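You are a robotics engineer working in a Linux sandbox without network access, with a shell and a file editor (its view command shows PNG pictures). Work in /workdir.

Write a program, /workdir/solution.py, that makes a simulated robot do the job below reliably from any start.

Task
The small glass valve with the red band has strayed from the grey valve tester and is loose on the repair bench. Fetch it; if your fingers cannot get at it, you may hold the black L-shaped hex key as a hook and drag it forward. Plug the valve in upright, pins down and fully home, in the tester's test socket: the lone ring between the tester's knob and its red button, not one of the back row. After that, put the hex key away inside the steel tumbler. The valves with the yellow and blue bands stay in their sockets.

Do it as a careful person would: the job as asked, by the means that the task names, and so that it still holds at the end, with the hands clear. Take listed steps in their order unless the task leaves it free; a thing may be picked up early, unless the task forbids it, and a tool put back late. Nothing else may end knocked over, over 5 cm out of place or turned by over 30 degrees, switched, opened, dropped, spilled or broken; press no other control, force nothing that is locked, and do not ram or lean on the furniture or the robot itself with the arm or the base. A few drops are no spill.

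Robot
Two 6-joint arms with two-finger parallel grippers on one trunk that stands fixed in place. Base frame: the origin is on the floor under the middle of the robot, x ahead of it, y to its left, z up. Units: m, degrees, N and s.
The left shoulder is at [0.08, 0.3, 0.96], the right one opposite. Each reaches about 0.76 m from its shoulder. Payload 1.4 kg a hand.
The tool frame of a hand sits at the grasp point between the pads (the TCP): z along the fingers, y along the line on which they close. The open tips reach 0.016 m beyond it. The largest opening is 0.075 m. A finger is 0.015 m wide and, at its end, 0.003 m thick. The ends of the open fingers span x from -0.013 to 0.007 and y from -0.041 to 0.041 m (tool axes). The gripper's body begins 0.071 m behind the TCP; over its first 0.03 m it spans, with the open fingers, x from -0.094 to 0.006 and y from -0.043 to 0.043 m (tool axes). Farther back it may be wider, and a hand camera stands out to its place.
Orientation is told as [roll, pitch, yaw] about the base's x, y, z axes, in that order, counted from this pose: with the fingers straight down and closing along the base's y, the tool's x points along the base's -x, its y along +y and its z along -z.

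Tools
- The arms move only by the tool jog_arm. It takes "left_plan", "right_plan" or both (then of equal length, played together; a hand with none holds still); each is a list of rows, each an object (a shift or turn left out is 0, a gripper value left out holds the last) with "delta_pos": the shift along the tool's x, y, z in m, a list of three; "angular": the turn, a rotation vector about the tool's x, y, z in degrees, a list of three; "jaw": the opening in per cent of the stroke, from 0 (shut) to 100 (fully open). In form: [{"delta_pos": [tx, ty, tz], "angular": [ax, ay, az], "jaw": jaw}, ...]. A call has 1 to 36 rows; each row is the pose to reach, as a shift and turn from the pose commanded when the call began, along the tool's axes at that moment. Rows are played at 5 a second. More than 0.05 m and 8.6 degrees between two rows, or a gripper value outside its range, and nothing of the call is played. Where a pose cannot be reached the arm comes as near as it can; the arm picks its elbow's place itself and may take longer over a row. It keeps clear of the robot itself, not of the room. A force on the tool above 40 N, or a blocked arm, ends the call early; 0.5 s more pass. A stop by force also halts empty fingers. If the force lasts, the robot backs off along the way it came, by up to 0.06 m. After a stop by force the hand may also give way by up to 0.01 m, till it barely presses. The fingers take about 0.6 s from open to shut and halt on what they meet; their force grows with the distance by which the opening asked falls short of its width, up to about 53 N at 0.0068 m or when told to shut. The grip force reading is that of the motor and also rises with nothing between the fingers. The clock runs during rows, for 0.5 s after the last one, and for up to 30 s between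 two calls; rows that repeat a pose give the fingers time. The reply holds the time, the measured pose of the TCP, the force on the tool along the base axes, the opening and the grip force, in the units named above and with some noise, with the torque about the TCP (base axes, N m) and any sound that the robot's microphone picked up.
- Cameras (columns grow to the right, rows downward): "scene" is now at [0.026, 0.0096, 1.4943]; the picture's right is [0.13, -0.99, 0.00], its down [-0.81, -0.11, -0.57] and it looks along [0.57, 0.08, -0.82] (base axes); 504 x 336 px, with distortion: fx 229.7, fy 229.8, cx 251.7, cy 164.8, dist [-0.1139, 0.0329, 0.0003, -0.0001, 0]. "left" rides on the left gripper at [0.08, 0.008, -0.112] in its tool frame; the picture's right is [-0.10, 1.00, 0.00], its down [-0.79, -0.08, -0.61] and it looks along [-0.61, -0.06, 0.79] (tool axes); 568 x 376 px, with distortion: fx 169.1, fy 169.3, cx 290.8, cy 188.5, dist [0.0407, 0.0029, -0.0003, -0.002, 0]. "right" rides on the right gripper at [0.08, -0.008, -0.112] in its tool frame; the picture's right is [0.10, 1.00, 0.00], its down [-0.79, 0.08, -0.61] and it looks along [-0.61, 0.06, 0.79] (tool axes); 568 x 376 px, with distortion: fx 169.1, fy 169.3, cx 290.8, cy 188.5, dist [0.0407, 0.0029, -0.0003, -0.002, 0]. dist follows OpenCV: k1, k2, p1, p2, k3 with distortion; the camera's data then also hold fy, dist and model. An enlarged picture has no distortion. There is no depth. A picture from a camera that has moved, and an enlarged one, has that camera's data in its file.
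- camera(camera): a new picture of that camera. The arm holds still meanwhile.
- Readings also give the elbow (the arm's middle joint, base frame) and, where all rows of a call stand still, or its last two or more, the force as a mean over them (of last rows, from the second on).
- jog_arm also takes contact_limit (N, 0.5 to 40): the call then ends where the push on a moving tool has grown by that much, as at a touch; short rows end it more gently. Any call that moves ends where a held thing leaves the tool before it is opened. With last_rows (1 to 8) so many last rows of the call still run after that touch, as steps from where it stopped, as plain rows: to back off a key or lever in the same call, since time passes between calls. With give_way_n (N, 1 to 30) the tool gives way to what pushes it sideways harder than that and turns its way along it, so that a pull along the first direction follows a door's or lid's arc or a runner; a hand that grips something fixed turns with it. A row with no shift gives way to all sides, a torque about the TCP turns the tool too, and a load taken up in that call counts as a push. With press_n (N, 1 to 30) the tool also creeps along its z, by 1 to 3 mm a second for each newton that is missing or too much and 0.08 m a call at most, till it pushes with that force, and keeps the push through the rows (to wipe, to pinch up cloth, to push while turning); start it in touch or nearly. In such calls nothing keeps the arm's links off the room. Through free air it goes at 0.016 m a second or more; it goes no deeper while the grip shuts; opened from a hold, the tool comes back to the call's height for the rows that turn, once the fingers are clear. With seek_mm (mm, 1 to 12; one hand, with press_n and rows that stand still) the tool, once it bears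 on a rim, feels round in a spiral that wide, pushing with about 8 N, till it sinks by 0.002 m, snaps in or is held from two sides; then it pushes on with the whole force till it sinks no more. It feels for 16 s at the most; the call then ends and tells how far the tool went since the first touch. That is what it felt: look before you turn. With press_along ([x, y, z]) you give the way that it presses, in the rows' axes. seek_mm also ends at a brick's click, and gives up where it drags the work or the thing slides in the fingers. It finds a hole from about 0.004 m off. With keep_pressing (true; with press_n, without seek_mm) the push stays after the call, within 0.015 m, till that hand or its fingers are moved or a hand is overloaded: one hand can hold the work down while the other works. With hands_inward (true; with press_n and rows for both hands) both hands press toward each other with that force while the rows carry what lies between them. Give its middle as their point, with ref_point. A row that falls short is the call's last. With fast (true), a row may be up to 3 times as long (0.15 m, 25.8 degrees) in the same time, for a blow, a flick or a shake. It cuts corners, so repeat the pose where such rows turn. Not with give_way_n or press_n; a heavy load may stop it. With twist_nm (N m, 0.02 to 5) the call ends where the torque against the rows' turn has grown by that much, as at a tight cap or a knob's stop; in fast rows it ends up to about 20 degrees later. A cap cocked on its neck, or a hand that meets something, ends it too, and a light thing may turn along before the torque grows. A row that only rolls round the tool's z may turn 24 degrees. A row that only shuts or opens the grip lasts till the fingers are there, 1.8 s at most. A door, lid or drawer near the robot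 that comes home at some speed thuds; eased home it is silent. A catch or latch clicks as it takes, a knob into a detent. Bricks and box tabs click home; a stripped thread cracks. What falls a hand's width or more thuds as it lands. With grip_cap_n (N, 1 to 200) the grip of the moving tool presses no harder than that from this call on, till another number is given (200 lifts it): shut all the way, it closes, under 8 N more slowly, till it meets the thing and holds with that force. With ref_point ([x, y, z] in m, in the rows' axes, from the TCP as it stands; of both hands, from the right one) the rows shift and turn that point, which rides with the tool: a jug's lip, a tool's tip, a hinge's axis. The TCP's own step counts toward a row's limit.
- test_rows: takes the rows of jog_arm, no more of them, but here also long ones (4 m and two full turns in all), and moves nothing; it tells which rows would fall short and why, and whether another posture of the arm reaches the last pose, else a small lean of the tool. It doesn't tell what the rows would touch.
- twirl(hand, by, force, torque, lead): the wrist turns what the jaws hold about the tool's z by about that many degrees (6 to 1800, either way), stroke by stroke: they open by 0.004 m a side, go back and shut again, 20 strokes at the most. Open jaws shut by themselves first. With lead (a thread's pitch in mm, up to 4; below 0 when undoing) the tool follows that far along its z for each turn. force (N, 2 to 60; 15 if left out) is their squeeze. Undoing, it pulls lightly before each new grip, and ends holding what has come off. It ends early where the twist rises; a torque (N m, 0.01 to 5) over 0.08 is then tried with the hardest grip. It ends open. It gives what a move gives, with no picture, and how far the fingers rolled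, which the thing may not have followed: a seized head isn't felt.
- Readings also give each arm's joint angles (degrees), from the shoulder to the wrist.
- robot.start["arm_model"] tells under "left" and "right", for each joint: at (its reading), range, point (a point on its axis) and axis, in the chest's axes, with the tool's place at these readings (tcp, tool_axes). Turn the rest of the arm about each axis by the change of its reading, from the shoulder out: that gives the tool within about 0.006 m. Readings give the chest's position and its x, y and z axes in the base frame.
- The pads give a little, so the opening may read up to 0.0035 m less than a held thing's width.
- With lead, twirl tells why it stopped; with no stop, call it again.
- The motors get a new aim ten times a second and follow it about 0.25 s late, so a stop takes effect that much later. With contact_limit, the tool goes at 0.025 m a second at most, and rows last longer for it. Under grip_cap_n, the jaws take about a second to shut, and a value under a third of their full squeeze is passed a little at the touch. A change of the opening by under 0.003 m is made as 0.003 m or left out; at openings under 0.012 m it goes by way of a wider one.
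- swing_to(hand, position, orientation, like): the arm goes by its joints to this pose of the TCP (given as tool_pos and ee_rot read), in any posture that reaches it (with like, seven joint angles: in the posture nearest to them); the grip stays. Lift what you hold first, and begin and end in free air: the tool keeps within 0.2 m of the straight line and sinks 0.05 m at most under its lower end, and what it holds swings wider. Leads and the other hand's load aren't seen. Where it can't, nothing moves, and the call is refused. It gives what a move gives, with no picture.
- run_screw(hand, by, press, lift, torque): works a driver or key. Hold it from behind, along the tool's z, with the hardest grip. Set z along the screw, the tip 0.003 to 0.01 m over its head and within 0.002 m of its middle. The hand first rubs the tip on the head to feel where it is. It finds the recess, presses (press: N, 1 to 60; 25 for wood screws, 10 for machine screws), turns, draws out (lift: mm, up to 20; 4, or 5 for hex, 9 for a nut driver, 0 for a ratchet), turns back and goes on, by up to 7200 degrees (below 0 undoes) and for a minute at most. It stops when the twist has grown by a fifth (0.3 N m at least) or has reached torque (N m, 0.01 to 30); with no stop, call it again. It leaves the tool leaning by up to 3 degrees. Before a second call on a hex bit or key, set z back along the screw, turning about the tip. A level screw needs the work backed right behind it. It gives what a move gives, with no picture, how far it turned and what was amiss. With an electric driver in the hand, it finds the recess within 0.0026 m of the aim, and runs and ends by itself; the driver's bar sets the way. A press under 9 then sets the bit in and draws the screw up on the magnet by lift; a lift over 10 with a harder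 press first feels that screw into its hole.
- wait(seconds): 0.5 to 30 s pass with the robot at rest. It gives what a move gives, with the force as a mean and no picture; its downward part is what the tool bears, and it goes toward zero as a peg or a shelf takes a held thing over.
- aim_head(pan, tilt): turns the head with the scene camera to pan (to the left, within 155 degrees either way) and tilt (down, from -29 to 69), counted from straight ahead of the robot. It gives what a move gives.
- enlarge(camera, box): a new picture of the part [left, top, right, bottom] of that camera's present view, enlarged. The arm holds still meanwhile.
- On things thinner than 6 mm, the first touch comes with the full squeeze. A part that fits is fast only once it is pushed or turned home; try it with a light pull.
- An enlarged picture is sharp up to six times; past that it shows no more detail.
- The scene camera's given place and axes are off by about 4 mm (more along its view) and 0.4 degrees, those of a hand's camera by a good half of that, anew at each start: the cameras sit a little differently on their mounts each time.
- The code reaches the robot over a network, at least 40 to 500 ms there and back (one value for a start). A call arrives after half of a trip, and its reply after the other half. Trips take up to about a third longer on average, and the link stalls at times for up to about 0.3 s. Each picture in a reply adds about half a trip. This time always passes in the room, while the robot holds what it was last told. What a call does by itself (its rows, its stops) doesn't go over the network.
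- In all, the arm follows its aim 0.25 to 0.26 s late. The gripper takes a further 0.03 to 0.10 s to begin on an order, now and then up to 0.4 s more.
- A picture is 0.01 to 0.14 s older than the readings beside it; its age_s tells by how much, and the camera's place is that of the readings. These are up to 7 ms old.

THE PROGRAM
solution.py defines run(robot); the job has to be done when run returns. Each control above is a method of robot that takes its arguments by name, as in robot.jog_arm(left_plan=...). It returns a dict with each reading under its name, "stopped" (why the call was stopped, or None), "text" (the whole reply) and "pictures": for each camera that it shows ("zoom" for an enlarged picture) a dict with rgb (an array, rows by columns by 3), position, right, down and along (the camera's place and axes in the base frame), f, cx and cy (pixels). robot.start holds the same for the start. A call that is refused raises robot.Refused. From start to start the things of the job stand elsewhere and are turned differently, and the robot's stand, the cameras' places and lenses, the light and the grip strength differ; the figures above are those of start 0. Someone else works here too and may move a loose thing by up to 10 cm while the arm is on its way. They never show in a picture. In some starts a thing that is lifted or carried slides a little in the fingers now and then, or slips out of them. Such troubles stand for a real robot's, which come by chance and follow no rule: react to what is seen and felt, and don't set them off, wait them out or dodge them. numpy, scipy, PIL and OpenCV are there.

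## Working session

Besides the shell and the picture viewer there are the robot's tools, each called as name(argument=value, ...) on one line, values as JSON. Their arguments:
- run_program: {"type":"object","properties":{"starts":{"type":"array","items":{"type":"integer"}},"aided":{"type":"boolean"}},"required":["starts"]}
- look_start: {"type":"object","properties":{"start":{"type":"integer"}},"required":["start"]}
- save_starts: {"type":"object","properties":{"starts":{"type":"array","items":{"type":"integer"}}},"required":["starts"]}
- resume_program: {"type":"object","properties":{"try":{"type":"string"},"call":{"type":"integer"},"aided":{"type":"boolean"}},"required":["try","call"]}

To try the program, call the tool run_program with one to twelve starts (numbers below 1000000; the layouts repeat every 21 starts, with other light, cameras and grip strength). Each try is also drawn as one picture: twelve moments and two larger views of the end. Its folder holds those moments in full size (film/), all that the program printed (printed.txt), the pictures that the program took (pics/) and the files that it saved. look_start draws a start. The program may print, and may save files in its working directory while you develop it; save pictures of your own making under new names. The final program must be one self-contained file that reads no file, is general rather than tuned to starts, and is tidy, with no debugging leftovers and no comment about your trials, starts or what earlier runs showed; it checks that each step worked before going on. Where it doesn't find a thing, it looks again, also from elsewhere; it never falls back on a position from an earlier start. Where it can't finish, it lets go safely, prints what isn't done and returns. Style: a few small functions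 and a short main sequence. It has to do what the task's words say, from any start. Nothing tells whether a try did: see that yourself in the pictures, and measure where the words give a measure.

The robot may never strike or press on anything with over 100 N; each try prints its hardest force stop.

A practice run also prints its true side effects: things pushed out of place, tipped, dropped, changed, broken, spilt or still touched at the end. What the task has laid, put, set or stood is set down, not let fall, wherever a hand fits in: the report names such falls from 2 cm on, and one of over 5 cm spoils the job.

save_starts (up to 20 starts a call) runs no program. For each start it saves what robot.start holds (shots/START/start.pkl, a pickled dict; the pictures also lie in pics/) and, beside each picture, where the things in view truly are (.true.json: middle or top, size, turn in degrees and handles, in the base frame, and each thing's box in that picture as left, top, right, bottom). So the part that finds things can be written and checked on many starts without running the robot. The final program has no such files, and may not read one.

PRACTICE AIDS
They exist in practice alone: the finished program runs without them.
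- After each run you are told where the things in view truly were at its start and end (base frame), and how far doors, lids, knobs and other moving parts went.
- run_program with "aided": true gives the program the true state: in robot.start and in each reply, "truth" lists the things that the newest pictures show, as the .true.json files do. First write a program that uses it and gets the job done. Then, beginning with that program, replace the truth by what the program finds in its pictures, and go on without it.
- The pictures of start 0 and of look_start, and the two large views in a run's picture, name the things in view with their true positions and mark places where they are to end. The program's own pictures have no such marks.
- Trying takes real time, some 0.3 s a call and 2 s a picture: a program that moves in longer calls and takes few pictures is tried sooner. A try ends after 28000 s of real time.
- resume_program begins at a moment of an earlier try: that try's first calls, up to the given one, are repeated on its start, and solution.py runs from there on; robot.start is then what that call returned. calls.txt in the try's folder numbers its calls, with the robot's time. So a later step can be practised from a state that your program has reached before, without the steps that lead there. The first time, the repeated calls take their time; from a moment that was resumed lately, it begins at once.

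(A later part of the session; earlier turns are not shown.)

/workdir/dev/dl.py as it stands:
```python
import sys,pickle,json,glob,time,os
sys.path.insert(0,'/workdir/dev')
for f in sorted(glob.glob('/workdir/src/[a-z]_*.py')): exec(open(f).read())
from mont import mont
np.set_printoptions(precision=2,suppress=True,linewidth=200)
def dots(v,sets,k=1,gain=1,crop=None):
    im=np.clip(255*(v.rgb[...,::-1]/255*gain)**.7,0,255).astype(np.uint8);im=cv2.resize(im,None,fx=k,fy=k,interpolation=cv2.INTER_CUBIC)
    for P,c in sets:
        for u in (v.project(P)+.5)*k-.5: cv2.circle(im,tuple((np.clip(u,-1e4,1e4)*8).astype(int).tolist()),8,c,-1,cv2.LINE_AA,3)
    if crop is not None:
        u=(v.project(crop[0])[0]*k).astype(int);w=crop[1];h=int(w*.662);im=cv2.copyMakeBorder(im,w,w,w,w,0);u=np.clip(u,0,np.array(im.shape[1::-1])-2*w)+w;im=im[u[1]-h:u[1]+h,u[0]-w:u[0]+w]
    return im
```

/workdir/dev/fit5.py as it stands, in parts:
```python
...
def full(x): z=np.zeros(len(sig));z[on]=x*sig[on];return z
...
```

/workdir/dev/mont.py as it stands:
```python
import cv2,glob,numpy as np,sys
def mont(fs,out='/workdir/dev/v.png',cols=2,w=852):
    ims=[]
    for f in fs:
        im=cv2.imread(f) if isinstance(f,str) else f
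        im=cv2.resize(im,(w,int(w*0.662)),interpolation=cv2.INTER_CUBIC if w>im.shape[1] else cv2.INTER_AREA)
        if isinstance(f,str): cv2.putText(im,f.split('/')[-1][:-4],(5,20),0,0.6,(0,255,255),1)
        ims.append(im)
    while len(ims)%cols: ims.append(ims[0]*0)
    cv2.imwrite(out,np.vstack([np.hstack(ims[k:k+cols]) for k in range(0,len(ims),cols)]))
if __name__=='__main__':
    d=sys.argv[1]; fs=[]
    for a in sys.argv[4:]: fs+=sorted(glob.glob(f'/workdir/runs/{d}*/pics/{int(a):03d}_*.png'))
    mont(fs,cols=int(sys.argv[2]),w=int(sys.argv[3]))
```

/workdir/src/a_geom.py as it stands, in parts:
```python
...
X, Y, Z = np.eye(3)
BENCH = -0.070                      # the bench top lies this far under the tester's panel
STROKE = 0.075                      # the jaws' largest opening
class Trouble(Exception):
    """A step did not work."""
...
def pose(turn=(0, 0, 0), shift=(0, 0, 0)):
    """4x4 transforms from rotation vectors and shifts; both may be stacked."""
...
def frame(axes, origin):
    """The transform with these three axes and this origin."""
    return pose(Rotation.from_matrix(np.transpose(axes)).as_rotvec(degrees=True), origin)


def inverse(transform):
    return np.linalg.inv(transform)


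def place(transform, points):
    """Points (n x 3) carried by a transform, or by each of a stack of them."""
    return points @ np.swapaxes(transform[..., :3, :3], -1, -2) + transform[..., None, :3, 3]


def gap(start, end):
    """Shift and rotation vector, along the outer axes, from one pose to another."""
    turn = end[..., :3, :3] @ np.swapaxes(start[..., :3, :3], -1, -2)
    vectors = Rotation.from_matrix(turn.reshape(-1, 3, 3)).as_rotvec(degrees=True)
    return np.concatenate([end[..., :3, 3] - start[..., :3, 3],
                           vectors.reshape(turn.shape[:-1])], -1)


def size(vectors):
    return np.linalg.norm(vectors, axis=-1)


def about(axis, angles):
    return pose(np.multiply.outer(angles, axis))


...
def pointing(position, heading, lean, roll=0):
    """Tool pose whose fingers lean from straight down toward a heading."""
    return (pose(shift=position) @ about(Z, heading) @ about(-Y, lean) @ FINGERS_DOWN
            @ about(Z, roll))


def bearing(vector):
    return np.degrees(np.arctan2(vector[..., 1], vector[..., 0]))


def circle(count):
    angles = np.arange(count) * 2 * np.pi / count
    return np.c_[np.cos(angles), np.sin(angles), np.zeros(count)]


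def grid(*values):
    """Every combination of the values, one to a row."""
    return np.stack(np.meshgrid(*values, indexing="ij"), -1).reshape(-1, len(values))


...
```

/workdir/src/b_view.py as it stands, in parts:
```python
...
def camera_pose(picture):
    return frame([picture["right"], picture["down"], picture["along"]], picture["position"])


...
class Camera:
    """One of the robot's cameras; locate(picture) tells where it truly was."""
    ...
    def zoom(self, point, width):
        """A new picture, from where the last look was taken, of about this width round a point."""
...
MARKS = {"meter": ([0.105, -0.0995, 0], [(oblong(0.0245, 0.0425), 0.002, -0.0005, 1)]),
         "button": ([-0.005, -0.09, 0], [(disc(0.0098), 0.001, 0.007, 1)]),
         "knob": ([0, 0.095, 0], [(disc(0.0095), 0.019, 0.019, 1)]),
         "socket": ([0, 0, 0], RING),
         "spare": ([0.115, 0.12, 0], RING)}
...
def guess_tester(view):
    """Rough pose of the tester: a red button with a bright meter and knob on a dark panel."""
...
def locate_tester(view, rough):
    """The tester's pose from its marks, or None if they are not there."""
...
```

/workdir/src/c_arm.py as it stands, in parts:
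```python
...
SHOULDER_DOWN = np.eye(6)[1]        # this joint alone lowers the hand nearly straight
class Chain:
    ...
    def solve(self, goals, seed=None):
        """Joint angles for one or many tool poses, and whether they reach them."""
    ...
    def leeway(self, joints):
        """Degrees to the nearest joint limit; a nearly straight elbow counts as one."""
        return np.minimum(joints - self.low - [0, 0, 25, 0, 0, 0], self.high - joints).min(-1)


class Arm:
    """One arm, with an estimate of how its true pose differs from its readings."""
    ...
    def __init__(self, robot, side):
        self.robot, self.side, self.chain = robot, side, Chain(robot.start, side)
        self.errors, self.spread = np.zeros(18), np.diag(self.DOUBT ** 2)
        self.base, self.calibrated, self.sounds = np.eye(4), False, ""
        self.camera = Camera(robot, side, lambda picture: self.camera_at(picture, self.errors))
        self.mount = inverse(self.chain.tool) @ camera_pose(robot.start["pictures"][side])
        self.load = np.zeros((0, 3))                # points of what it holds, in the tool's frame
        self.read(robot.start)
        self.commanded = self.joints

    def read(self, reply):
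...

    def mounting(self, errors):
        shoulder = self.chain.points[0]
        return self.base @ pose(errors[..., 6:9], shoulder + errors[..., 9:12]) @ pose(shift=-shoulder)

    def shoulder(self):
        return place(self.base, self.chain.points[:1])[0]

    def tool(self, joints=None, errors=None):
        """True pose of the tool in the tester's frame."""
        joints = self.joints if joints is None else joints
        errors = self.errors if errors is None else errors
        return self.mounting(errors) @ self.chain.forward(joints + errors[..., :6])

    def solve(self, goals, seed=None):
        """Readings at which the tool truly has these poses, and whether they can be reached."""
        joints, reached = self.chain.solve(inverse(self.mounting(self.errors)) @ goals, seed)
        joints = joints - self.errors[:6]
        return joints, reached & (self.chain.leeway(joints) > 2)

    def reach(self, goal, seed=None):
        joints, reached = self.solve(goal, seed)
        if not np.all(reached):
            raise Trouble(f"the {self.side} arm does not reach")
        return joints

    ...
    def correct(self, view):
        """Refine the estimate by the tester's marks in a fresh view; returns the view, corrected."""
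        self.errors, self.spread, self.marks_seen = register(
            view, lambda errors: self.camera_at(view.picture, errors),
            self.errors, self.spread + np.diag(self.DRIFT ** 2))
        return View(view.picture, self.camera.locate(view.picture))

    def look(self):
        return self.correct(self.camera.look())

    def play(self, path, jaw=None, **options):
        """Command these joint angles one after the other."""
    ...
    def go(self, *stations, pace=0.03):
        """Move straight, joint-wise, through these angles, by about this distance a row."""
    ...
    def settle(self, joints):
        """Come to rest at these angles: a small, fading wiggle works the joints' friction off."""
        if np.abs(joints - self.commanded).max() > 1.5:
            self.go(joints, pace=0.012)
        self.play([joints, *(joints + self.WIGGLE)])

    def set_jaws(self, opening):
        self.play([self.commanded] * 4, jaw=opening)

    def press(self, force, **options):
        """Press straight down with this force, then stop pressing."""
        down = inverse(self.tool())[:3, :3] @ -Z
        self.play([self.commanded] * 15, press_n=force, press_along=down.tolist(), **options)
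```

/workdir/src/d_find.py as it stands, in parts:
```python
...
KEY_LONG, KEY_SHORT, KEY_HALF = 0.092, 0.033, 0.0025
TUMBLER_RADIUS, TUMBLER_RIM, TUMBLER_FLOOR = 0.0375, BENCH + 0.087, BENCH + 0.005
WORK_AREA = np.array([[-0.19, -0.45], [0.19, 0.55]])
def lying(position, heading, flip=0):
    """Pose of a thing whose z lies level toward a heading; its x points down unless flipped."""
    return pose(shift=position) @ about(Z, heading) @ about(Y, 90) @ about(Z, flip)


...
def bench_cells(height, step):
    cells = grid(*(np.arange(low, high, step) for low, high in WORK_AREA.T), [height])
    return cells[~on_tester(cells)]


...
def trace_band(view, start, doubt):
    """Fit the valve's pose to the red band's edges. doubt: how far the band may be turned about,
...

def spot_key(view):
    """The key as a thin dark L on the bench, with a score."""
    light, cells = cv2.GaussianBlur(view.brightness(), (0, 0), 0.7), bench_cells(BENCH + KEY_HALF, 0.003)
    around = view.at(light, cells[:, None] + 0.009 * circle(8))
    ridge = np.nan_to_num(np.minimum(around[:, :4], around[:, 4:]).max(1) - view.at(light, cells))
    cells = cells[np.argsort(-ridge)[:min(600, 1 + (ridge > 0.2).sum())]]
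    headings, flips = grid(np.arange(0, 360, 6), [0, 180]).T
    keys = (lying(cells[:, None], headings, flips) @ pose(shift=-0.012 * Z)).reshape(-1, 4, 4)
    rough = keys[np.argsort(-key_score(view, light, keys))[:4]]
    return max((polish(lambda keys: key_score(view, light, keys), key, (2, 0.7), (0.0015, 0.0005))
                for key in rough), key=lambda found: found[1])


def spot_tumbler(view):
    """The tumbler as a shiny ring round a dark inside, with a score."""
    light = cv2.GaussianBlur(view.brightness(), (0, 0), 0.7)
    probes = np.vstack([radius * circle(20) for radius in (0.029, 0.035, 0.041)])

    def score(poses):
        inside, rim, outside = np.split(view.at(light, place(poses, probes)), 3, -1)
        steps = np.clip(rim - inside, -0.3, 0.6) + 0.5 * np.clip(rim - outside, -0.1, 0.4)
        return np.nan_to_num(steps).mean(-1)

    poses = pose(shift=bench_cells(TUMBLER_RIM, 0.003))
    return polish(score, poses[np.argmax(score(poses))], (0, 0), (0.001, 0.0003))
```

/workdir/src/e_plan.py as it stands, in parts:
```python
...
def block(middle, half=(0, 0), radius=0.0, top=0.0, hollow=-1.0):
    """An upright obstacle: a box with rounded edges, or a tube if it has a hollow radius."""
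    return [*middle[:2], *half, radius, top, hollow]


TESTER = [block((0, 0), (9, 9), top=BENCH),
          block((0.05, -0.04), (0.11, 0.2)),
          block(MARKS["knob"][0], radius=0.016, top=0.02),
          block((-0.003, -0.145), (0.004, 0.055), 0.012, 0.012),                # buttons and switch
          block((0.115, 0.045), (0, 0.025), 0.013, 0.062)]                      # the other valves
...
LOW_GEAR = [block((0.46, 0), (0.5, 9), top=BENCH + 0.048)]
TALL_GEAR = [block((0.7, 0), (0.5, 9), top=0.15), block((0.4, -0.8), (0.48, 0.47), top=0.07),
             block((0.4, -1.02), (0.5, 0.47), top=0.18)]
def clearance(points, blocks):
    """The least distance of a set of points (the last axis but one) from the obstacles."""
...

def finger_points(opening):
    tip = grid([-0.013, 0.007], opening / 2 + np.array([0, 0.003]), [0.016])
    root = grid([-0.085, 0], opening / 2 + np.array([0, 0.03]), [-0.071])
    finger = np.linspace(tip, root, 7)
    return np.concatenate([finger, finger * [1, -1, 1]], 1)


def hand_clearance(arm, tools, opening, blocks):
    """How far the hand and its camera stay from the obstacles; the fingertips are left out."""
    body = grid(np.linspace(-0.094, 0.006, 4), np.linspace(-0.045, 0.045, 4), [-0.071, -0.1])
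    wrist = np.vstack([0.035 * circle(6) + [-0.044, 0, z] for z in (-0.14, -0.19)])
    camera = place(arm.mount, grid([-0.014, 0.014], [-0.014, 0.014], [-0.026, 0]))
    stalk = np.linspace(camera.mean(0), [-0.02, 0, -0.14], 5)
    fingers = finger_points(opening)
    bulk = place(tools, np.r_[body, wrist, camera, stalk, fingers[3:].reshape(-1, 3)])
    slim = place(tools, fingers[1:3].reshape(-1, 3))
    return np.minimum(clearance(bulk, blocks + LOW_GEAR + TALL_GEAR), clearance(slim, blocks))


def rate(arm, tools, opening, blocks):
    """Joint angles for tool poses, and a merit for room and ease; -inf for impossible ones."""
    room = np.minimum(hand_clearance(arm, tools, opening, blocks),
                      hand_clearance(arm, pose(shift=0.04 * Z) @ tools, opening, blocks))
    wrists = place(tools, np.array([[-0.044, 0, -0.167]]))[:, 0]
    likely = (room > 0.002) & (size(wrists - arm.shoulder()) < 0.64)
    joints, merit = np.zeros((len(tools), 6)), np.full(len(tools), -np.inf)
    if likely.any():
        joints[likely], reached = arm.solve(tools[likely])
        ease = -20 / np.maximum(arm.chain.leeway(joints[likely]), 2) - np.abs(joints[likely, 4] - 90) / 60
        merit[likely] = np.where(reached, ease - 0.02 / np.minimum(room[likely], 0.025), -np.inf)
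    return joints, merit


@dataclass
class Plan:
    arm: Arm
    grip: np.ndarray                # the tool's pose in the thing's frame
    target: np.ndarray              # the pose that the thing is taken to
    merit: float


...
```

View /workdir/dev/v.png

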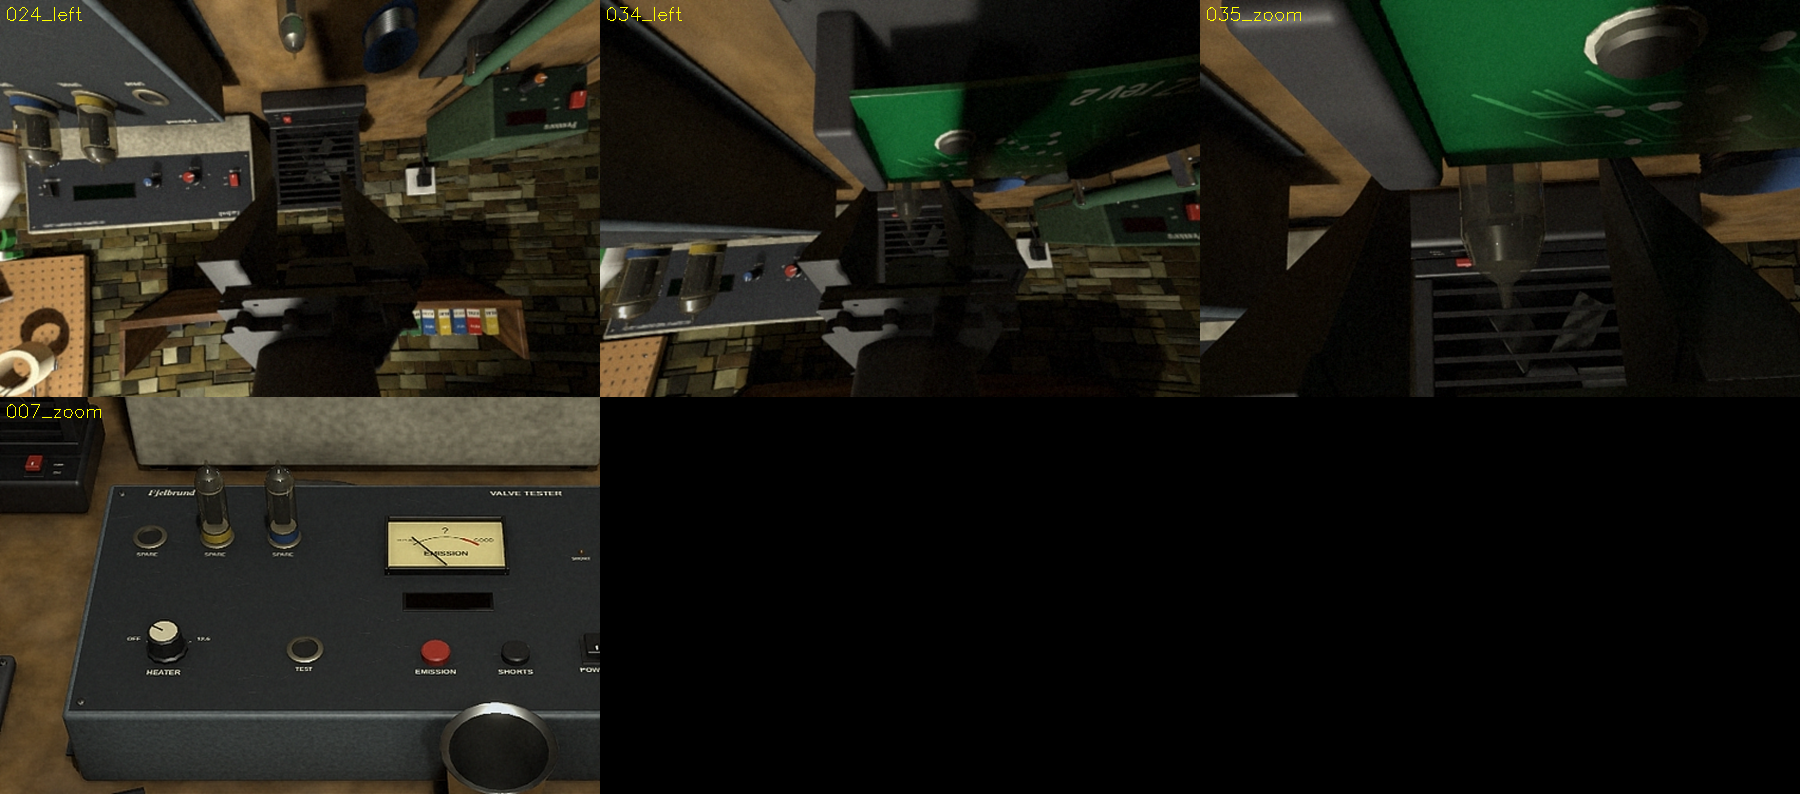

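```bash
cd /workdir && python3 - <<'EOF'
import re
p='src/e_plan.py';s=open(p).read()
i=s.index('def finger_points')
s=s[:i]+'''def finger_points(opening):
    """Rows of points round the fingers, from their tips to their roots."""
    tip = grid([-0.008, 0.007], opening / 2 + np.array([0, 0.003]), [0.016])
    root = grid([-0.085, 0], opening / 2 + np.array([0, 0.03]), [-0.071])
    finger = np.linspace(tip, root, 7)
    return np.concatenate([finger, finger * [1, -1, 1]], 1)


def hand_clearance(arm, tools, opening, blocks):
    """How far the hand and its camera stay from the obstacles; the fingertips are left out."""
    body = grid(np.linspace(-0.094, 0.006, 4), np.linspace(-0.045, 0.045, 4), [-0.071, -0.1])
    wrist = np.vstack([0.035 * circle(6) + [-0.044, 0, z] for z in (-0.14, -0.19)])
    camera = place(arm.mount, grid([-0.014, 0.014], [-0.014, 0.014], [-0.026, 0]))
    stalk = np.linspace(camera.mean(0), [-0.02, 0, -0.14], 5)
    fingers = finger_points(opening)
    bulk = place(tools, np.r_[body, wrist, camera, stalk, fingers[3:].reshape(-1, 3)])
    slim = place(tools, fingers[1:3].reshape(-1, 3))
    return np.minimum(clearance(bulk, blocks + LOW_GEAR + TALL_GEAR), clearance(slim, blocks))


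def rate(arm, tools, opening, blocks):
    """A merit for room and ease at each of these tool poses; -inf for impossible ones."""
    merits = np.full(len(tools), -np.inf)
    wrists = place(tools, np.array([[-0.044, 0, -0.167]]))[:, 0]
    tips = clearance(place(tools, finger_points(opening)[0]), blocks)
    left = np.flatnonzero((size(wrists - arm.shoulder()) < 0.64) & (wrists[:, 2] > tools[:, 2, 3]) & (tips > -0.004))
    room = hand_clearance(arm, tools[left], opening, blocks)
    left, room = left[room > 0.002], room[room > 0.002]
    if len(left):
        joints, reached = arm.solve(tools[left])
        ease = -20 / np.maximum(arm.chain.leeway(joints), 2) - np.abs(joints[:, 4] - 90) / 60
        merits[left] = np.where(reached, ease - 0.02 / np.minimum(room, 0.025), -np.inf)
    return merits


@dataclass
class Choices:
    """Poses to choose from, each with a merit."""
    poses: np.ndarray
    merits: np.ndarray

    @staticmethod
    def only(one):
        return Choices(one[None], np.zeros(1))


def options(arm, thing, places, holds, blocks):
    """Tool poses, and their merits, by the thing's place, its spin and the hold on it."""
    tools = (places.poses[:, None] @ thing.spins)[:, :, None] @ holds.poses
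    merits = rate(arm, tools.reshape(-1, 4, 4), thing.gape, blocks).reshape(tools.shape[:3])
    return tools, merits + places.merits[:, None, None] + holds.merits


def best_tool(arm, thing, places, hold, blocks):
    """The best tool pose at which a thing, held so, is at one of the places."""
    tools, merits = options(arm, thing, places, Choices.only(hold), blocks)
    if np.isinf(merits.max()):
        raise Trouble(f"the {arm.side} hand has no room there with the {thing.name}")
    return tools.reshape(-1, 4, 4)[np.argmax(merits)]


def plan(arms, thing, at, targets, blocks):
    """An arm and a hold that take a thing to a target, and None. Where that can't be done well
    in one go, they take it to a resting place for a second go, which is returned instead."""
    def table(places):
        return np.array([options(arm, thing, places, thing.holds, blocks)[1].max(1) for arm in arms])

    takes, puts = table(Choices.only(at)), table(targets).max(1, keepdims=True)
    totals = takes + puts
    if totals.max() < -10:
        free = clearance(place(thing.rests.poses, thing.body), blocks[len(TESTER):] or TESTER[:1]) > 0.03
        rests = table(thing.rests) + np.where(free, 0, -np.inf)[:, None]
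        totals = np.concatenate([totals, takes + rests + (rests + puts).max((0, 2))[:, None] - 3], 1)
    if np.isinf(totals.max()):
        raise Trouble(f"no hand gets at the {thing.name}")
    arm, rest, hold = np.unravel_index(np.argmax(totals), totals.shape)
    return arms[arm], thing.holds.poses[hold], thing.rests.poses[rest - 1] if rest else None


def travel(arm, goal):
    """Go to these joint angles by a way that keeps the hand and its load over everything."""
    lifts = grid(*[np.arange(0, 33, 4)] * 2)
    lifts = lifts[np.argsort(lifts.sum(1), kind="stable")]
    starts, ends = (end - lift[:, None] * SHOULDER_DOWN for end, lift in zip((arm.commanded, goal), lifts.T))
    tools, everything = arm.tool(np.linspace(starts, ends, 16)), [block((0, 0), (9, 9), top=0.066)]
    tips = place(tools, np.r_[finger_points(arm.opening)[0], arm.load])
    room = np.minimum(hand_clearance(arm, tools, arm.opening, everything),
                      clearance(tips, everything + TALL_GEAR)).min(0)
    room[np.minimum(arm.chain.leeway(starts), arm.chain.leeway(ends)) < 0] = -1
    best = np.argmax(np.minimum(room, 0.025))
    arm.go(starts[best], ends[best], goal)


def lookouts(arm):
    """Joint angles high over the bench from which the hand's camera looks down at it."""
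    x, y, z, turn, lean, roll = grid([-0.2, -0.12, -0.04, 0.04], np.arange(-0.3, 0.5, 0.09), [0.14, 0.19],
                                     [-25, 0, 25], [0, 22, 44], [-35, 0, 35]).T
    points = np.c_[x, y, z]
    tools = pointing(points, bearing(points - arm.shoulder()) + turn, lean, roll)
    joints, reached = arm.solve(tools[hand_clearance(arm, tools, STROKE, TESTER) > 0.05])
    return joints[reached & (arm.chain.leeway(joints) > 8)]


def sight(arm, joints, points):
    """How steeply the hand's camera looks down on each point from these angles: 1 from straight
    above, 0 where it doesn't see it past its own fingers."""
    cameras = arm.tool(joints) @ arm.mount
    local = place(inverse(cameras), points)
    across, down = np.moveaxis(local[..., :2] / np.maximum(local[..., 2:], 1e-6), -1, 0)
    seen = (np.abs(across) < 1.4) & (-0.95 < down) & (down < np.abs(across) / 3 - 0.15) & (size(local) < 0.45)
    return seen * (cameras[..., 2, 3:] - points[:, 2]) / size(local)


def spread_out(rows, count):
    """So many of the rows as differ most from each other, beginning with a middling one."""
    chosen = [np.argmin(size(rows - rows.mean(0)))] if len(rows) else []
    while len(chosen) < min(count, len(rows)):
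        chosen.append(np.argmax(size(rows[:, None] - rows[chosen]).min(1)))
    return rows[chosen]
'''
open(p,'w').write(s)

p='src/d_find.py';s=open(p).read()
s=s.replace('def spot_key(view):\n    """The key as a thin dark L on the bench, with a score."""','def likeliest_key(view):\n    """The best match for a thin dark L on the bench, and its score."""')
s=s.replace('def spot_tumbler(view):\n    """The tumbler as a shiny ring round a dark inside, with a score."""','''def spot_key(camera, view):
    """The key's pose on the bench, or None."""
    key, score = likeliest_key(view)
    if score > 0.25:
        key, score = likeliest_key(camera.zoom(place(key, KEY_BODY).mean(0), 0.22))
    return key if score > 0.5 else None


def likeliest_tumbler(view):
    """The best match for a shiny ring round a dark inside, and its score."""''')
s=s.rstrip()+'''


def spot_tumbler(camera, view):
    """The pose of the tumbler's rim, or None."""
    rim, score = likeliest_tumbler(view)
    if score > 0.25:
        rim, score = likeliest_tumbler(camera.zoom(rim[:3, 3], 0.22))
    return rim if score > 0.36 else None


'''
s=s.replace('TUMBLER_RADIUS, TUMBLER_RIM,','KEY_BODY = np.array([KEY_SHORT * Y, 0 * Z, KEY_LONG * Z])\nTUMBLER_RADIUS, TUMBLER_RIM,')
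open(p,'w').write(s)

p='src/c_arm.py';s=open(p).read()
s=s.replace('''    def set_jaws(self, opening):''','''    def lower(self, joints):
        """From rest above these angles, go down to them by the shoulder alone."""
        self.go(joints + 0.4 * SHOULDER_DOWN, pace=0.008)
        for _ in range(2):
            short = joints[1] - self.joints[1]
            if short > 0.3:
                self.play([self.commanded + short * SHOULDER_DOWN] * 2)

    def lift(self, degrees, pace=0.015):
        self.go(self.commanded - degrees * SHOULDER_DOWN, pace=pace)

    def set_jaws(self, opening):''')
s=s.replace('''        self.base, self.calibrated, self.sounds = np.eye(4), False, ""''','''        self.base, self.marks_seen, self.sounds = np.eye(4), [], ""''')
s=s.replace('''        self.load = np.zeros((0, 3))                # points of what it holds, in the tool's frame
''','''        self.thing, self.hold = None, None          # what it holds, and the tool's pose on that
''')
s=s.replace('''    def mounting(self, errors):''','''    @property
    def load(self):
        """Points of what it holds, in the tool's frame."""
        return place(inverse(self.hold), self.thing.body) if self.thing else np.zeros((0, 3))

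    def mounting(self, errors):''')
open(p,'w').write(s)
EOF
cat > src/f_things.py <<'EOF'


# ---------------------------------------------------------------- how the things are handled

@dataclass
class Thing:
    name: str
    spot: object                    # finds its pose in a view
    body: np.ndarray                # points that outline it
    spins: np.ndarray               # turns that leave it looking the same
    holds: Choices                  # tool poses in its frame
    rests: Choices                  # where it may be put down between two holds
    gape: float                     # the jaws' opening on the way to it
    width: tuple                    # between these readings the jaws hold it


def the_valve():
    lean, depth = grid(np.arange(25, 100, 4), [0, 0.009]).T
    holds = pointing(0.043 * Z, 0, lean) @ pose(shift=np.outer(-depth, Z))
    rests = pose(shift=[[-0.035, 0.135, 0], [-0.035, 0.045, 0], [0.045, 0.125, 0], [0.045, 0.045, 0]])
    return Thing("valve", spot_valve, np.array([0 * Z, 0.066 * Z]), about(Z, np.arange(0, 360, 6)),
                 Choices(holds, -60 * depth), Choices(rests, np.zeros(len(rests))), 0.055, (0.015, 0.025))


def the_key():
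    """It is pinched near one end of its long arm, the fingers slanting toward the other."""
    bend_down, flip, slant, tilt = grid([1, 0], [0, 180], [0, 10, 20, 30], [-12, 0, 12]).T
    hands = about(X, tilt) @ pointing([0, 0, 0], 180 - 180 * bend_down, -slant)
    corners = place(hands, np.array([[-0.008, 0, 0.016]]))[:, 0]
    pinches = np.outer(np.where(bend_down, KEY_LONG - 0.012, 0.016), X) - KEY_HALF * Z
    holds = inverse(lying([0, 0, 0], 0, flip)) @ pose(shift=pinches - corners) @ hands
    y, heading, flip = grid(np.arange(-0.15, 0.3, 0.1), np.arange(0, 360, 30), [0, 180]).T
    rests = lying(np.outer(y, Y) + [-0.125, 0, BENCH + KEY_HALF], heading, flip) @ pose(shift=-KEY_BODY.max(0) / 2)
    return Thing("key", spot_key, KEY_BODY, np.eye(4)[None], Choices(holds, 0.5 * bend_down - np.abs(tilt) / 15),
                 Choices(rests, np.zeros(len(rests))), 0.028, (0.0008, 0.009))


def inside(tumbler):
    """Poses of the key on end in the tumbler, just over its floor."""
    spin, tilt, over, height = grid(np.arange(0, 360, 12), [-12, 0, 12], [0, 180], [0.005, 0.01, 0.016]).T
    middles = tumbler[:3, 3] * [1, 1, 0] + np.outer(TUMBLER_FLOOR + height + KEY_LONG / 2, Z)
    poses = pose(shift=middles) @ about(Z, spin) @ about(Y, over + tilt) @ pose(shift=-KEY_BODY.max(0) / 2)
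    return Choices(poses, -np.abs(tilt) / 24 - 100 * height)


VALVE, KEY = the_valve(), the_key()
SEATED = pose(shift=-0.005 * Z)     # the valve, fully home in the test socket
EOF
cat > src/g_job.py <<'EOF'


# ---------------------------------------------------------------- the robot at the bench

def park(arm):
    """Fold the arm up, out of the scene camera's view."""
    side, pan = (1 if arm.side == "left" else -1), arm.robot.start["head pan, tilt"][0]
    joints = np.array([arm.chain.leftward * side * max(side * pan + 60, 30), -30, 120, 30, 90, 0])
    if np.abs(joints - arm.commanded).max() > 1:
        travel(arm, joints)


def find_tester(robot):
    """The tester's pose in the base frame."""
    camera, (pan, tilt) = Camera(robot, "scene", camera_pose), robot.start["head pan, tilt"]
    for turn, nod in ((0, 0), (15, -8), (-15, -8), (45, 0), (-45, 0)):
        if turn:
            robot.aim_head(pan=pan + turn, tilt=tilt + nod)
        rough = guess_tester(camera.look())
        if rough is not None:
            tester = locate_tester(camera.zoom(place(rough, 0.05 * X[None])[0], 0.46), rough)
            if tester is not None:
                return tester
    raise Trouble("the tester is not in sight")


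def calibrate(arm):
    """Learn the arm's errors from several views of the tester; tells whether that worked."""
    joints, good = lookouts(arm), 0
    marks = np.array([middle for middle, _ in MARKS.values()])
    for lookout in spread_out(joints[(sight(arm, joints, marks) > 0).sum(-1) >= 4], 12):
        travel(arm, lookout)
        arm.look()
        good += len(arm.marks_seen) >= 3
        if good == 6:
            break
    park(arm)
    return good >= 4


class Workplace:
    """The calibrated arms, the scene camera and the tumbler that stands in the way."""

    def __init__(self, robot, arms):
        for arm in arms:
            arm.go(arm.chain.solve(pose(shift=0.16 * Z) @ arm.tool(), arm.joints)[0])
            park(arm)
        base = inverse(find_tester(robot))
        self.scene = Camera(robot, "scene", lambda picture: base @ camera_pose(picture))
        for arm in arms:
            arm.base = base
        self.arms = [arm for arm in arms if calibrate(arm)]
        if not self.arms:
            raise Trouble("no hand's camera finds the tester")
        self.tumbler = self.find("tumbler", spot_tumbler)

    def blocks(self):
        return TESTER + [block(self.tumbler[:2, 3], radius=TUMBLER_RADIUS, top=TUMBLER_RIM, hollow=0.031)]

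    def make_way_for(self, arm):
        for other in self.arms:
            if other is not arm:
                park(other)

    def scene_views(self):
        self.make_way_for(None)
        self.scene.look()
        for y in (0.22, -0.12, 0.42, -0.34):
            yield self.scene, self.scene.zoom(np.array([-0.05, y, BENCH]), 0.48)

    def hand_views(self):
        """Views from above, each of as much as possible of what hasn't been seen well yet."""
        cells = bench_cells(BENCH, 0.03)
        unseen, joints = np.ones(len(cells)), [lookouts(arm) for arm in self.arms]
        for arm, choices in 2 * list(zip(self.arms, joints)):
            self.make_way_for(arm)
            sights = sight(arm, choices, cells) ** 3
            for _ in range(4):
                best = np.argmax(sights @ unseen)
                unseen *= 1 - sights[best]
                travel(arm, choices[best])
                yield arm.camera, arm.look()

    def find(self, name, spot):
        for views in (self.scene_views(), self.hand_views()):
            for camera, view in views:
                at = spot(camera, view)
                if at is not None:
                    return at
        raise Trouble(f"the {name} is nowhere to be seen")


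# ---------------------------------------------------------------- picking up and putting down

def look_again(arm, joints, spot, point):
    """Look for a thing from above these angles, if need be with the hand rolled to one side."""
    for roll in (0, 70, -70):
        lookout = joints + [0, -11, 0, 0, 0, roll]
        if arm.chain.leeway(lookout) > 2 and sight(arm, lookout, point[None])[0]:
            travel(arm, lookout)
            at = spot(arm.camera, arm.look())
            if at is not None:
                return at
    return None


def check_grip(arm):
    if not arm.thing.width[0] < arm.opening < arm.thing.width[1]:
        name, arm.thing = arm.thing.name, None
        raise Trouble(f"the {name} is not in the fingers")


def grasp(arm, thing, tool, hold):
    joints = arm.reach(tool)
    above = joints - 5 * SHOULDER_DOWN
    arm.set_jaws(thing.gape)
    travel(arm, above)
    arm.settle(above)
    if place(tool, finger_points(0)[0])[:, 2].min() < BENCH + 0.001:
        arm.lower(joints - 0.8 * SHOULDER_DOWN)
        arm.press(3, jaw=None)
    else:
        arm.lower(joints)
    arm.set_jaws(0)
    arm.thing, arm.hold = thing, hold @ inverse(tool) @ arm.tool()
    check_grip(arm)
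    arm.lift(5)
    check_grip(arm)


def release(arm):
    gape, arm.thing = arm.thing.gape, None
    arm.set_jaws(gape)
    arm.lift(7)


def put_down(work, arm, places):
    joints = arm.reach(best_tool(arm, arm.thing, places, arm.hold, work.blocks()))
    travel(arm, joints - 3 * SHOULDER_DOWN)
    arm.settle(joints - 1.5 * SHOULDER_DOWN)
    arm.press(3)
    release(arm)


def fetch(work, thing, targets):
    """Get a thing into a hand that can take it to one of the targets; returns that arm."""
    at = None
    for _ in range(8):
        if at is None:
            at = work.find(thing.name, thing.spot)
        arm, hold, rest = plan(work.arms, thing, at, targets, work.blocks())
        work.make_way_for(arm)
        planned = place(at, thing.body)
        joints = arm.reach(best_tool(arm, thing, Choices.only(at), hold, work.blocks()))
        at = look_again(arm, joints, thing.spot, planned[0])
        if at is None or size(place(at, thing.body) - planned).max() > 0.012:
            continue
        grasp(arm, thing, best_tool(arm, thing, Choices.only(at), hold, work.blocks()), hold)
        if rest is None:
            return arm
        put_down(work, arm, Choices.only(rest))
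        at = rest
    raise Trouble(f"the {thing.name} could not be picked up")


# ---------------------------------------------------------------- the job

def view_of_socket(arm):
    arm.look()
    return arm.correct(arm.camera.zoom(0.02 * Z, 0.15))


def measure_valve(arm):
    """Update the hold from a picture of the valve in the fingers, over the socket."""
    view = view_of_socket(arm)
    valve, share = trace_band(view, arm.tool() @ inverse(arm.hold), [1, 3, 0.01, 0.004, 0.002, 0.004])
    if share > 0.6:
        arm.hold = inverse(valve) @ arm.tool()


def plug_valve(work):
    arm = fetch(work, VALVE, Choices.only(SEATED))

    def over_socket(shift):
        return arm.reach(best_tool(arm, VALVE, Choices.only(pose(shift=shift)), arm.hold, work.blocks()))

    travel(arm, over_socket(0.03 * Z))
    for force, x, y in ((20, 0, 0), (28, 0, 0), (28, 0.003, 0), (28, -0.003, 0)):
        arm.settle(over_socket(0.016 * Z))
        check_grip(arm)
        measure_valve(arm)
        arm.settle(over_socket([x, y, 0.01]))
        arm.sounds = ""
        arm.press(force, seek_mm=5)
        if "snap" in arm.sounds:
            break
        arm.lift(3)
    else:
        raise Trouble("the valve does not snap into the socket")
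    release(arm)
    valve, share = trace_band(view_of_socket(arm), SEATED, [1, 1, 0.01, 0.001, 0.001, 0.004])
    if share < 0.5 or size(valve[:3, 3] - SEATED[:3, 3]) > 0.003:
        raise Trouble("the valve does not sit in the socket")


def stow_key(work):
    work.tumbler = work.find("tumbler", spot_tumbler)
    arm = fetch(work, KEY, inside(work.tumbler))
    for _ in range(3):
        joints, planned = arm.reach(best_tool(arm, KEY, inside(work.tumbler), arm.hold, work.blocks())), work.tumbler
        travel(arm, joints - 14 * SHOULDER_DOWN)
        seen = spot_tumbler(arm.camera, arm.look())
        work.tumbler = work.find("tumbler", spot_tumbler) if seen is None else seen
        if size(gap(planned, work.tumbler)[:3]) < 0.012:
            break
    joints = arm.reach(best_tool(arm, KEY, inside(work.tumbler), arm.hold, work.blocks()))
    arm.settle(joints - 13 * SHOULDER_DOWN)
    check_grip(arm)
    arm.lower(joints)
    release(arm)


def let_go(work):
    """Set down what a hand still holds, and take the hands out of the way."""
    for arm in work.arms:
        if arm.thing and arm.opening > arm.thing.width[0]:
            put_down(work, arm, arm.thing.rests)
        arm.thing = None
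        arm.set_jaws(max(arm.opening, 0.055))
        park(arm)


def persist(step, work):
    for _ in range(3):
        try:
            return step(work)
        except Trouble as trouble:
            print(f"Trying again, as {trouble}.")
            let_go(work)
    step(work)


def run(robot):
    work = Workplace(robot, [Arm(robot, side) for side in ("left", "right")])
    persist(plug_valve, work)
    persist(stow_key, work)
    let_go(work)
EOF
cat > dev/t7.py <<'EOF'
exec(open('/workdir/dev/dl.py').read())
class R: pass
def layout(s):
    T={}
    for c in ['scene','left','right']:
        for t in json.load(open(f'/workdir/shots/{s}/pics/000_{c}.true.json'))['things']:
            if t['name']!='banded valve' or t['centre'][2]<.9: T[t['name']]=t
    V=T['banded valve'];S=pose(V['yaw']*Z,V['centre'])@pose(shift=[-.074,-.26,.037])
    r=R();r.start=pickle.load(open(f'/workdir/shots/{s}/start.pkl','rb'))
    arms=[Arm(r,x) for x in('left','right')]
    for a in arms:a.base=inverse(S)
    return r,arms,T,S
if __name__=='__main__':
  for s in [int(x) for x in sys.argv[1:]]:
    r,arms,T,S=layout(s);I=inverse(S)
    tum=pose(shift=place(I,np.array([T['steel tumbler']['centre']]))[0]*[1,1,0]+TUMBLER_RIM*Z) if 'steel tumbler' in T else pose(shift=[-.1,-.15,TUMBLER_RIM])
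    blocks=TESTER+[block(tum[:2,3],radius=TUMBLER_RADIUS,top=TUMBLER_RIM,hollow=.031)]
    marks=np.array([m for m,_ in MARKS.values()]);t=time.time();L=[lookouts(a) for a in arms]
    n=[int(((sight(a,l,marks)>0).sum(-1)>=4).sum()) for a,l in zip(arms,L)];print(s,'lookouts',[len(l) for l in L],n,'%.1f'%(time.time()-t))
    def show(thing,at,tg):
        t=time.time()
        try:
            a,h,rest=plan(arms,thing,at,tg,blocks)
            g=best_tool(a,thing,Choices.only(at),h,blocks);e=best_tool(a,thing,tg if rest is None else Choices.only(rest),h,blocks)
            lean=lambda g:np.degrees(np.arccos(-g[2,2]))
            print('  ',thing.name,a.side,'rest',None if rest is None else rest[:2,3],'pick %.0f %.1f'%(lean(g),rate(a,g[None],thing.gape,blocks)[0]),a.reach(g).round(),'put %.0f %.1f z%.0f'%(lean(e),rate(a,e[None],thing.gape,blocks)[0],(e@inverse(h))[2,3]*1e3),a.reach(e).round(),'%.1fs'%(time.time()-t))
            if rest is not None: show(thing,rest,tg)
        except Trouble as e: print('  ',e)
    show(VALVE,pose(shift=[.074,.26,BENCH]),Choices.only(SEATED))
    if 'hex key' in T:
        p=r.start['pictures']['scene'];k=T['hex key'];c=place(I,np.array([k['centre']]))[0];c[2]=BENCH+KEY_HALF
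        hd=place(I,np.array(k['handles']))[0]
        y=k['yaw']-T['banded valve']['yaw'];d=about(Z,y)[:3,0]
        show(KEY,lying(c,y,0)@pose(shift=-KEY_BODY.max(0)/2),inside(tum))
EOF
python3 dev/t7.py 0 1 3 4 8 11 12 44
```

```text
0 lookouts [397, 227] [68, 39] 0.6
   valve left rest None pick 49 -2.6 [-2. 57. 59. 16. 88. -1.] put 49 -1.4 z-5 [23. 46. 63. 22. 89. -1.] 0.4s
   key left rest None pick 20 -4.0 [-14.  38.  92.  45.  71. 104.] put 58 -2.6 z-48 [37. 30. 99. -6. 91.  1.] 1.9s
1 lookouts [396, 227] [69, 39] 0.6
   valve left rest None pick 49 -2.6 [-2. 57. 59. 16. 88. -1.] put 49 -1.4 z-5 [23. 46. 63. 22. 89. -1.] 0.4s
   key left rest None pick 20 -3.6 [ -6.  47.  77.  53.  70. 100.] put 58 -2.7 z-48 [41. 35. 90. -3. 94.  3.] 1.9s
3 lookouts [376, 264] [62, 54] 0.6
   valve left rest None pick 53 -2.8 [ 3. 54. 66.  7. 93.  2.] put 53 -1.4 z-5 [27. 49. 60. 18. 87. -2.] 0.4s
   no hand gets at the key
4 lookouts [919, 0] [183, 0] 0.6
   valve left rest None pick 33 -1.7 [-67.  42.  77.  28.  91.   2.] put 33 -1.2 z-5 [-37.  15. 103.  29.  91.   2.] 0.5s
   key left rest None pick 16 -3.6 [-89.  42.  84.  56.  75.  33.] put 68 -3.9 z-48 [  1.  16. 129. -33.  88.   2.] 1.8s
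8 lookouts [430, 177] [84, 21] 0.6
   valve left rest None pick 49 -2.6 [-6. 58. 57. 17. 90. -0.] put 49 -1.3 z-5 [19. 42. 71. 18. 90.  0.] 0.4s
   no hand gets at the key
11 lookouts [252, 380] [18, 90] 0.6
   valve left rest [-0.04  0.14] pick 53 -3.1 [16. 61. 53. 13. 94.  3.] put 53 -1.3 z0 [30. 42. 71. 14. 90. -0.] 1.4s
   valve left rest None pick 77 -1.2 [ 30.  37. 101. -35.  90.  -0.] put 77 -1.5 z-5 [ 38.  60.  59. -16.  92.   1.] 0.6s
   key left rest None pick 16 -3.5 [15. 50. 70. 50. 79. 83.] put 68 -4.7 z-48 [51. 66. 43.  3. 92.  4.] 2.3s
12 lookouts [396, 227] [69, 39] 0.6
   valve left rest None pick 49 -2.6 [-2. 57. 59. 16. 88. -1.] put 49 -1.4 z-5 [23. 46. 63. 22. 89. -1.] 0.4s
   key left rest None pick 30 -4.4 [ 29.  50.  76.  55. 120. -88.] put 60 -4.8 z43 [49. 60. 48. 12. 91.  0.] 2.3s
44 lookouts [980, 0] [188, 0] 0.5
   valve left rest None pick 29 -1.5 [-58.  28.  98.  24.  90.  -1.] put 29 -1.2 z-5 [-22.  13. 104.  34.  90.  -1.] 0.7s
   key left rest None pick 20 -3.7 [ -30.   -2.  148.   30.  110. -102.] put 58 -2.7 z-48 [  8.  24. 106.  -9.  84.  -3.] 1.3s
```

```bash
cd /workdir && python3 - <<'EOF'
p='src/f_things.py';s=open(p).read()
s=s.replace('Choices(holds, -60 * depth)','Choices(holds, -60 * depth - np.abs(lean - 45) / 25)')
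i=s.index('def the_key');j=s.index('    y, heading, flip = grid')
s=s[:i]+'''def the_key():
    """Pinched near one end of its long arm, with the fingers slanting toward the other, it can be
    turned on end. Pinched in the middle, it can at least be laid down in a better place."""
    pinches = np.r_[grid([KEY_LONG - 0.012], [0], [0, 10, 20, 30]), grid([0.016], [180], [0, 10, 20, 30]),
                    grid([KEY_LONG / 2], [0, 180], [-40, -20, 0])]
    along, heading, slant = np.repeat(pinches, 6, axis=0).T
    flip, tilt = np.tile(grid([0, 180], [-12, 0, 12]), (len(pinches), 1)).T
    hands = about(X, tilt) @ pointing([0, 0, 0], heading, -slant)
    corners = place(hands, finger_points(0)[0, [0, 2]])
    lowest = corners[np.arange(len(hands)), np.argmin(corners[..., 2], axis=1)]
    holds = inverse(lying([0, 0, 0], 0, flip)) @ pose(shift=np.outer(along, X) - KEY_HALF * Z - lowest) @ hands
'''+s[j:]
s=s.replace('0.5 * bend_down - np.abs(tilt) / 15','-heading / 360 - np.abs(tilt) / 15')
open(p,'w').write(s)
EOF
python3 dev/t7.py 3 8 11 5 6 7 9 10 13 14 15 16 17 18 19 20 | grep -v lookouts
```

```text
Traceback (most recent call last):
  File "/workdir/dev/t7.py", line 1, in <module>
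    exec(open('/workdir/dev/dl.py').read())
    ~~~~^^^^^^^^^^^^^^^^^^^^^^^^^^^^^^^^^^^
  File "<string>", line 3, in <module>
  File "<string>", line 50, in <module>
  File "<string>", line 38, in the_key
ValueError: operands could not be broadcast together with shapes (120,) (84,) 
```

```bash
cd /workdir && python3 - <<'EOF'
p='src/f_things.py';s=open(p).read()
s=s.replace("y, heading, flip = grid(np.arange(-0.15","y, turn, flip = grid(np.arange(-0.15").replace("BENCH + KEY_HALF], heading, flip)","BENCH + KEY_HALF], turn, flip)")
open(p,'w').write(s)
EOF
python3 dev/t7.py 3 8 11 5 6 7 9 10 13 14 15 16 17 18 19 20 | grep -v lookouts
```

```text
   valve left rest None pick 49 -2.6 [ 3. 57. 58. 16. 92.  2.] put 49 -1.7 z-5 [27. 53. 50. 27. 87. -2.] 0.4s
   key left rest [-0.12  0.2 ] pick 20 -2.5 [ 10.  46.  72.  46. 102.  37.] put 20 -2.4 z-68 [ 19.  42.  79.  55. 110.  78.] 4.1s
   key left rest None pick 20 -3.1 [ 34.  44.  82.  56. 110. -86.] put 58 -2.8 z-48 [43. 43. 76.  3. 86. -2.] 3.1s
   valve left rest None pick 45 -2.7 [-6. 62. 46. 27. 90. -0.] put 45 -1.4 z-5 [19. 45. 63. 27. 90.  0.] 0.4s
   key left rest [-0.14  0.2 ] pick 20 -2.0 [-14.  42.  79.  41.  80. -28.] put 20 -2.4 z-68 [  3.  39.  84.  56.  70. -86.] 3.9s
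   key left rest None pick 12 -2.6 [ 18.  33.  96.  39.  94. -72.] put 78 -1.6 z-48 [ 47.  49.  82. -29.  90.  -3.] 2.8s
   valve left rest [-0.04  0.14] pick 53 -3.1 [16. 61. 53. 13. 94.  3.] put 53 -1.3 z0 [30. 42. 71. 14. 90. -0.] 1.4s
   valve right rest None pick 45 -1.8 [29. 48. 56. 31. 89. -1.] put 45 -1.3 z-5 [15. 43. 67. 26. 88. -2.] 0.6s
   key left rest None pick 12 -2.7 [17. 48. 71. 49. 89. 85.] put 78 -2.5 z-54 [ 51.  62.  57. -18.  93.   3.] 2.9s
   valve left rest None pick 45 -2.6 [-2. 61. 48. 26. 89. -1.] put 45 -1.6 z-5 [23. 51. 53. 31. 89. -1.] 0.4s
   key left rest [-0.14  0.2 ] pick 20 -2.1 [  4.  42.  80.  42.  78. -36.] put 20 -2.3 z-68 [ 10.  39.  83.  54.  70. -79.] 4.3s
   key left rest None pick 12 -2.6 [ 24.  37.  90.  42.  95. -66.] put 78 -1.8 z-48 [ 38.  25. 123. -47.  92.  -2.] 3.3s
   valve left rest None pick 45 -2.0 [-62.  32. 101.   3.  91.   1.] put 45 -1.2 z-5 [-30.   9. 116.  10.  92.   2.] 0.5s
   key left rest None pick 12 -2.8 [-58.  17. 121.  30.  91. -83.] put 78 -2.7 z-48 [  0.  -2. 159. -55.  99.  -1.] 3.0s
   valve left rest None pick 45 -2.6 [-2. 61. 49. 26. 89. -1.] put 45 -1.6 z-5 [23. 51. 53. 32. 89. -1.] 0.4s
   key left rest None pick 12 -2.6 [-6. 39. 86. 43. 87. 74.] put 78 -1.6 z-48 [ 42.  37. 102. -38.  84.   1.] 3.3s
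   valve left rest None pick 45 -2.6 [-2. 61. 48. 26. 89. -1.] put 45 -1.6 z-5 [23. 51. 53. 32. 89. -1.] 0.4s
   key left rest None pick 20 -3.4 [ 28.  55.  63.  65. 110. -83.] put 58 -2.7 z-48 [40. 34. 91. -3. 93.  2.] 3.2s
   valve left rest None pick 49 -2.6 [ 3. 57. 58. 16. 92.  2.] put 49 -1.7 z-5 [27. 53. 50. 27. 87. -2.] 0.4s
   no hand gets at the key
   valve left rest None pick 53 -1.9 [ 7. 53. 67.  7. 91.  1.] put 53 -1.7 z-5 [31. 55. 49. 23. 91.  1.] 0.4s
   key left rest [-0.14  0.3 ] pick 20 -2.4 [ 27.  51.  64.  49.  78. -35.] put 20 -2.3 z-68 [ 10.  39.  83.  54.  70. -79.] 4.1s
   key left rest None pick 12 -2.6 [ 24.  37.  90.  42.  95. -66.] put 78 -1.7 z-48 [ 46.  41.  96. -35.  89.  -3.] 3.2s
   valve left rest None pick 45 -2.6 [-2. 61. 49. 26. 89. -1.] put 45 -1.6 z-5 [23. 51. 53. 31. 89. -1.] 0.4s
   no hand gets at the key
   valve left rest None pick 49 -2.6 [ 3. 57. 58. 16. 92.  2.] put 49 -1.7 z-5 [27. 53. 50. 27. 87. -2.] 0.4s
   key left rest [-0.12  0.2 ] pick 20 -2.0 [  8.  41.  81.  40.  81. -25.] put 20 -2.4 z-68 [ 19.  42.  79.  55. 110.  78.] 3.8s
   key left rest None pick 20 -3.1 [ 34.  44.  82.  55. 110. -86.] put 58 -2.7 z-48 [42. 38. 85. -1. 95.  3.] 2.8s
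   valve left rest None pick 53 -1.9 [ 7. 53. 67.  7. 91.  1.] put 53 -1.7 z-5 [31. 55. 49. 23. 91.  1.] 0.4s
   key left rest None pick 20 -4.1 [  15.   40.   89.   45.  109. -105.] put 58 -2.7 z-48 [42. 38. 84. -0. 95.  3.] 2.9s
   valve left rest None pick 49 -2.6 [ 3. 57. 58. 16. 92.  2.] put 49 -1.7 z-5 [27. 53. 50. 28. 87. -2.] 0.4s
   key left rest [-0.14  0.3 ] pick 20 -1.9 [  1.  37.  88.  36.  82. -23.] put 20 -2.4 z-68 [  3.  39.  84.  56.  70. -86.] 3.8s
   key left rest None pick 12 -2.6 [ 18.  33.  96.  39.  94. -72.] put 78 -1.7 z-48 [ 44.  40.  97. -36.  86.  -3.] 3.1s
   valve left rest None pick 45 -2.6 [-2. 61. 48. 26. 89. -1.] put 45 -1.6 z-5 [23. 51. 53. 32. 89. -1.] 0.4s
   key left rest None pick 12 -2.7 [-8. 44. 79. 46. 89. 87.] put 78 -2.1 z42 [ 43.  49.  82. -29.  85.   1.] 3.1s
   valve left rest [-0.04  0.14] pick 53 -3.1 [16. 61. 53. 13. 94.  3.] put 53 -1.3 z0 [30. 42. 71. 14. 90. -0.] 1.4s
   valve right rest None pick 45 -1.8 [29. 48. 56. 31. 89. -1.] put 45 -1.3 z-5 [15. 43. 67. 25. 88. -2.] 0.6s
   key right rest [-0.13  0.2 ] pick 40 -2.5 [38. 59. 55. 26. 93.  3.] put 40 -2.5 z-68 [ 39.  57.  59.  26.  77. -17.] 4.0s
   key left rest None pick 12 -2.8 [13. 49. 70. 50. 86. 73.] put 78 -2.6 z-54 [ 52.  65.  52. -15.  94.   3.] 2.9s
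   valve left rest None pick 45 -2.6 [-2. 61. 49. 26. 89. -1.] put 45 -1.6 z-5 [23. 51. 53. 32. 89. -1.] 0.4s
   key left rest None pick 30 -5.4 [  34.   44.   88.   41.  119. -106.] put 48 -3.1 z42 [42. 47. 62. 23. 95.  4.] 4.2s
```

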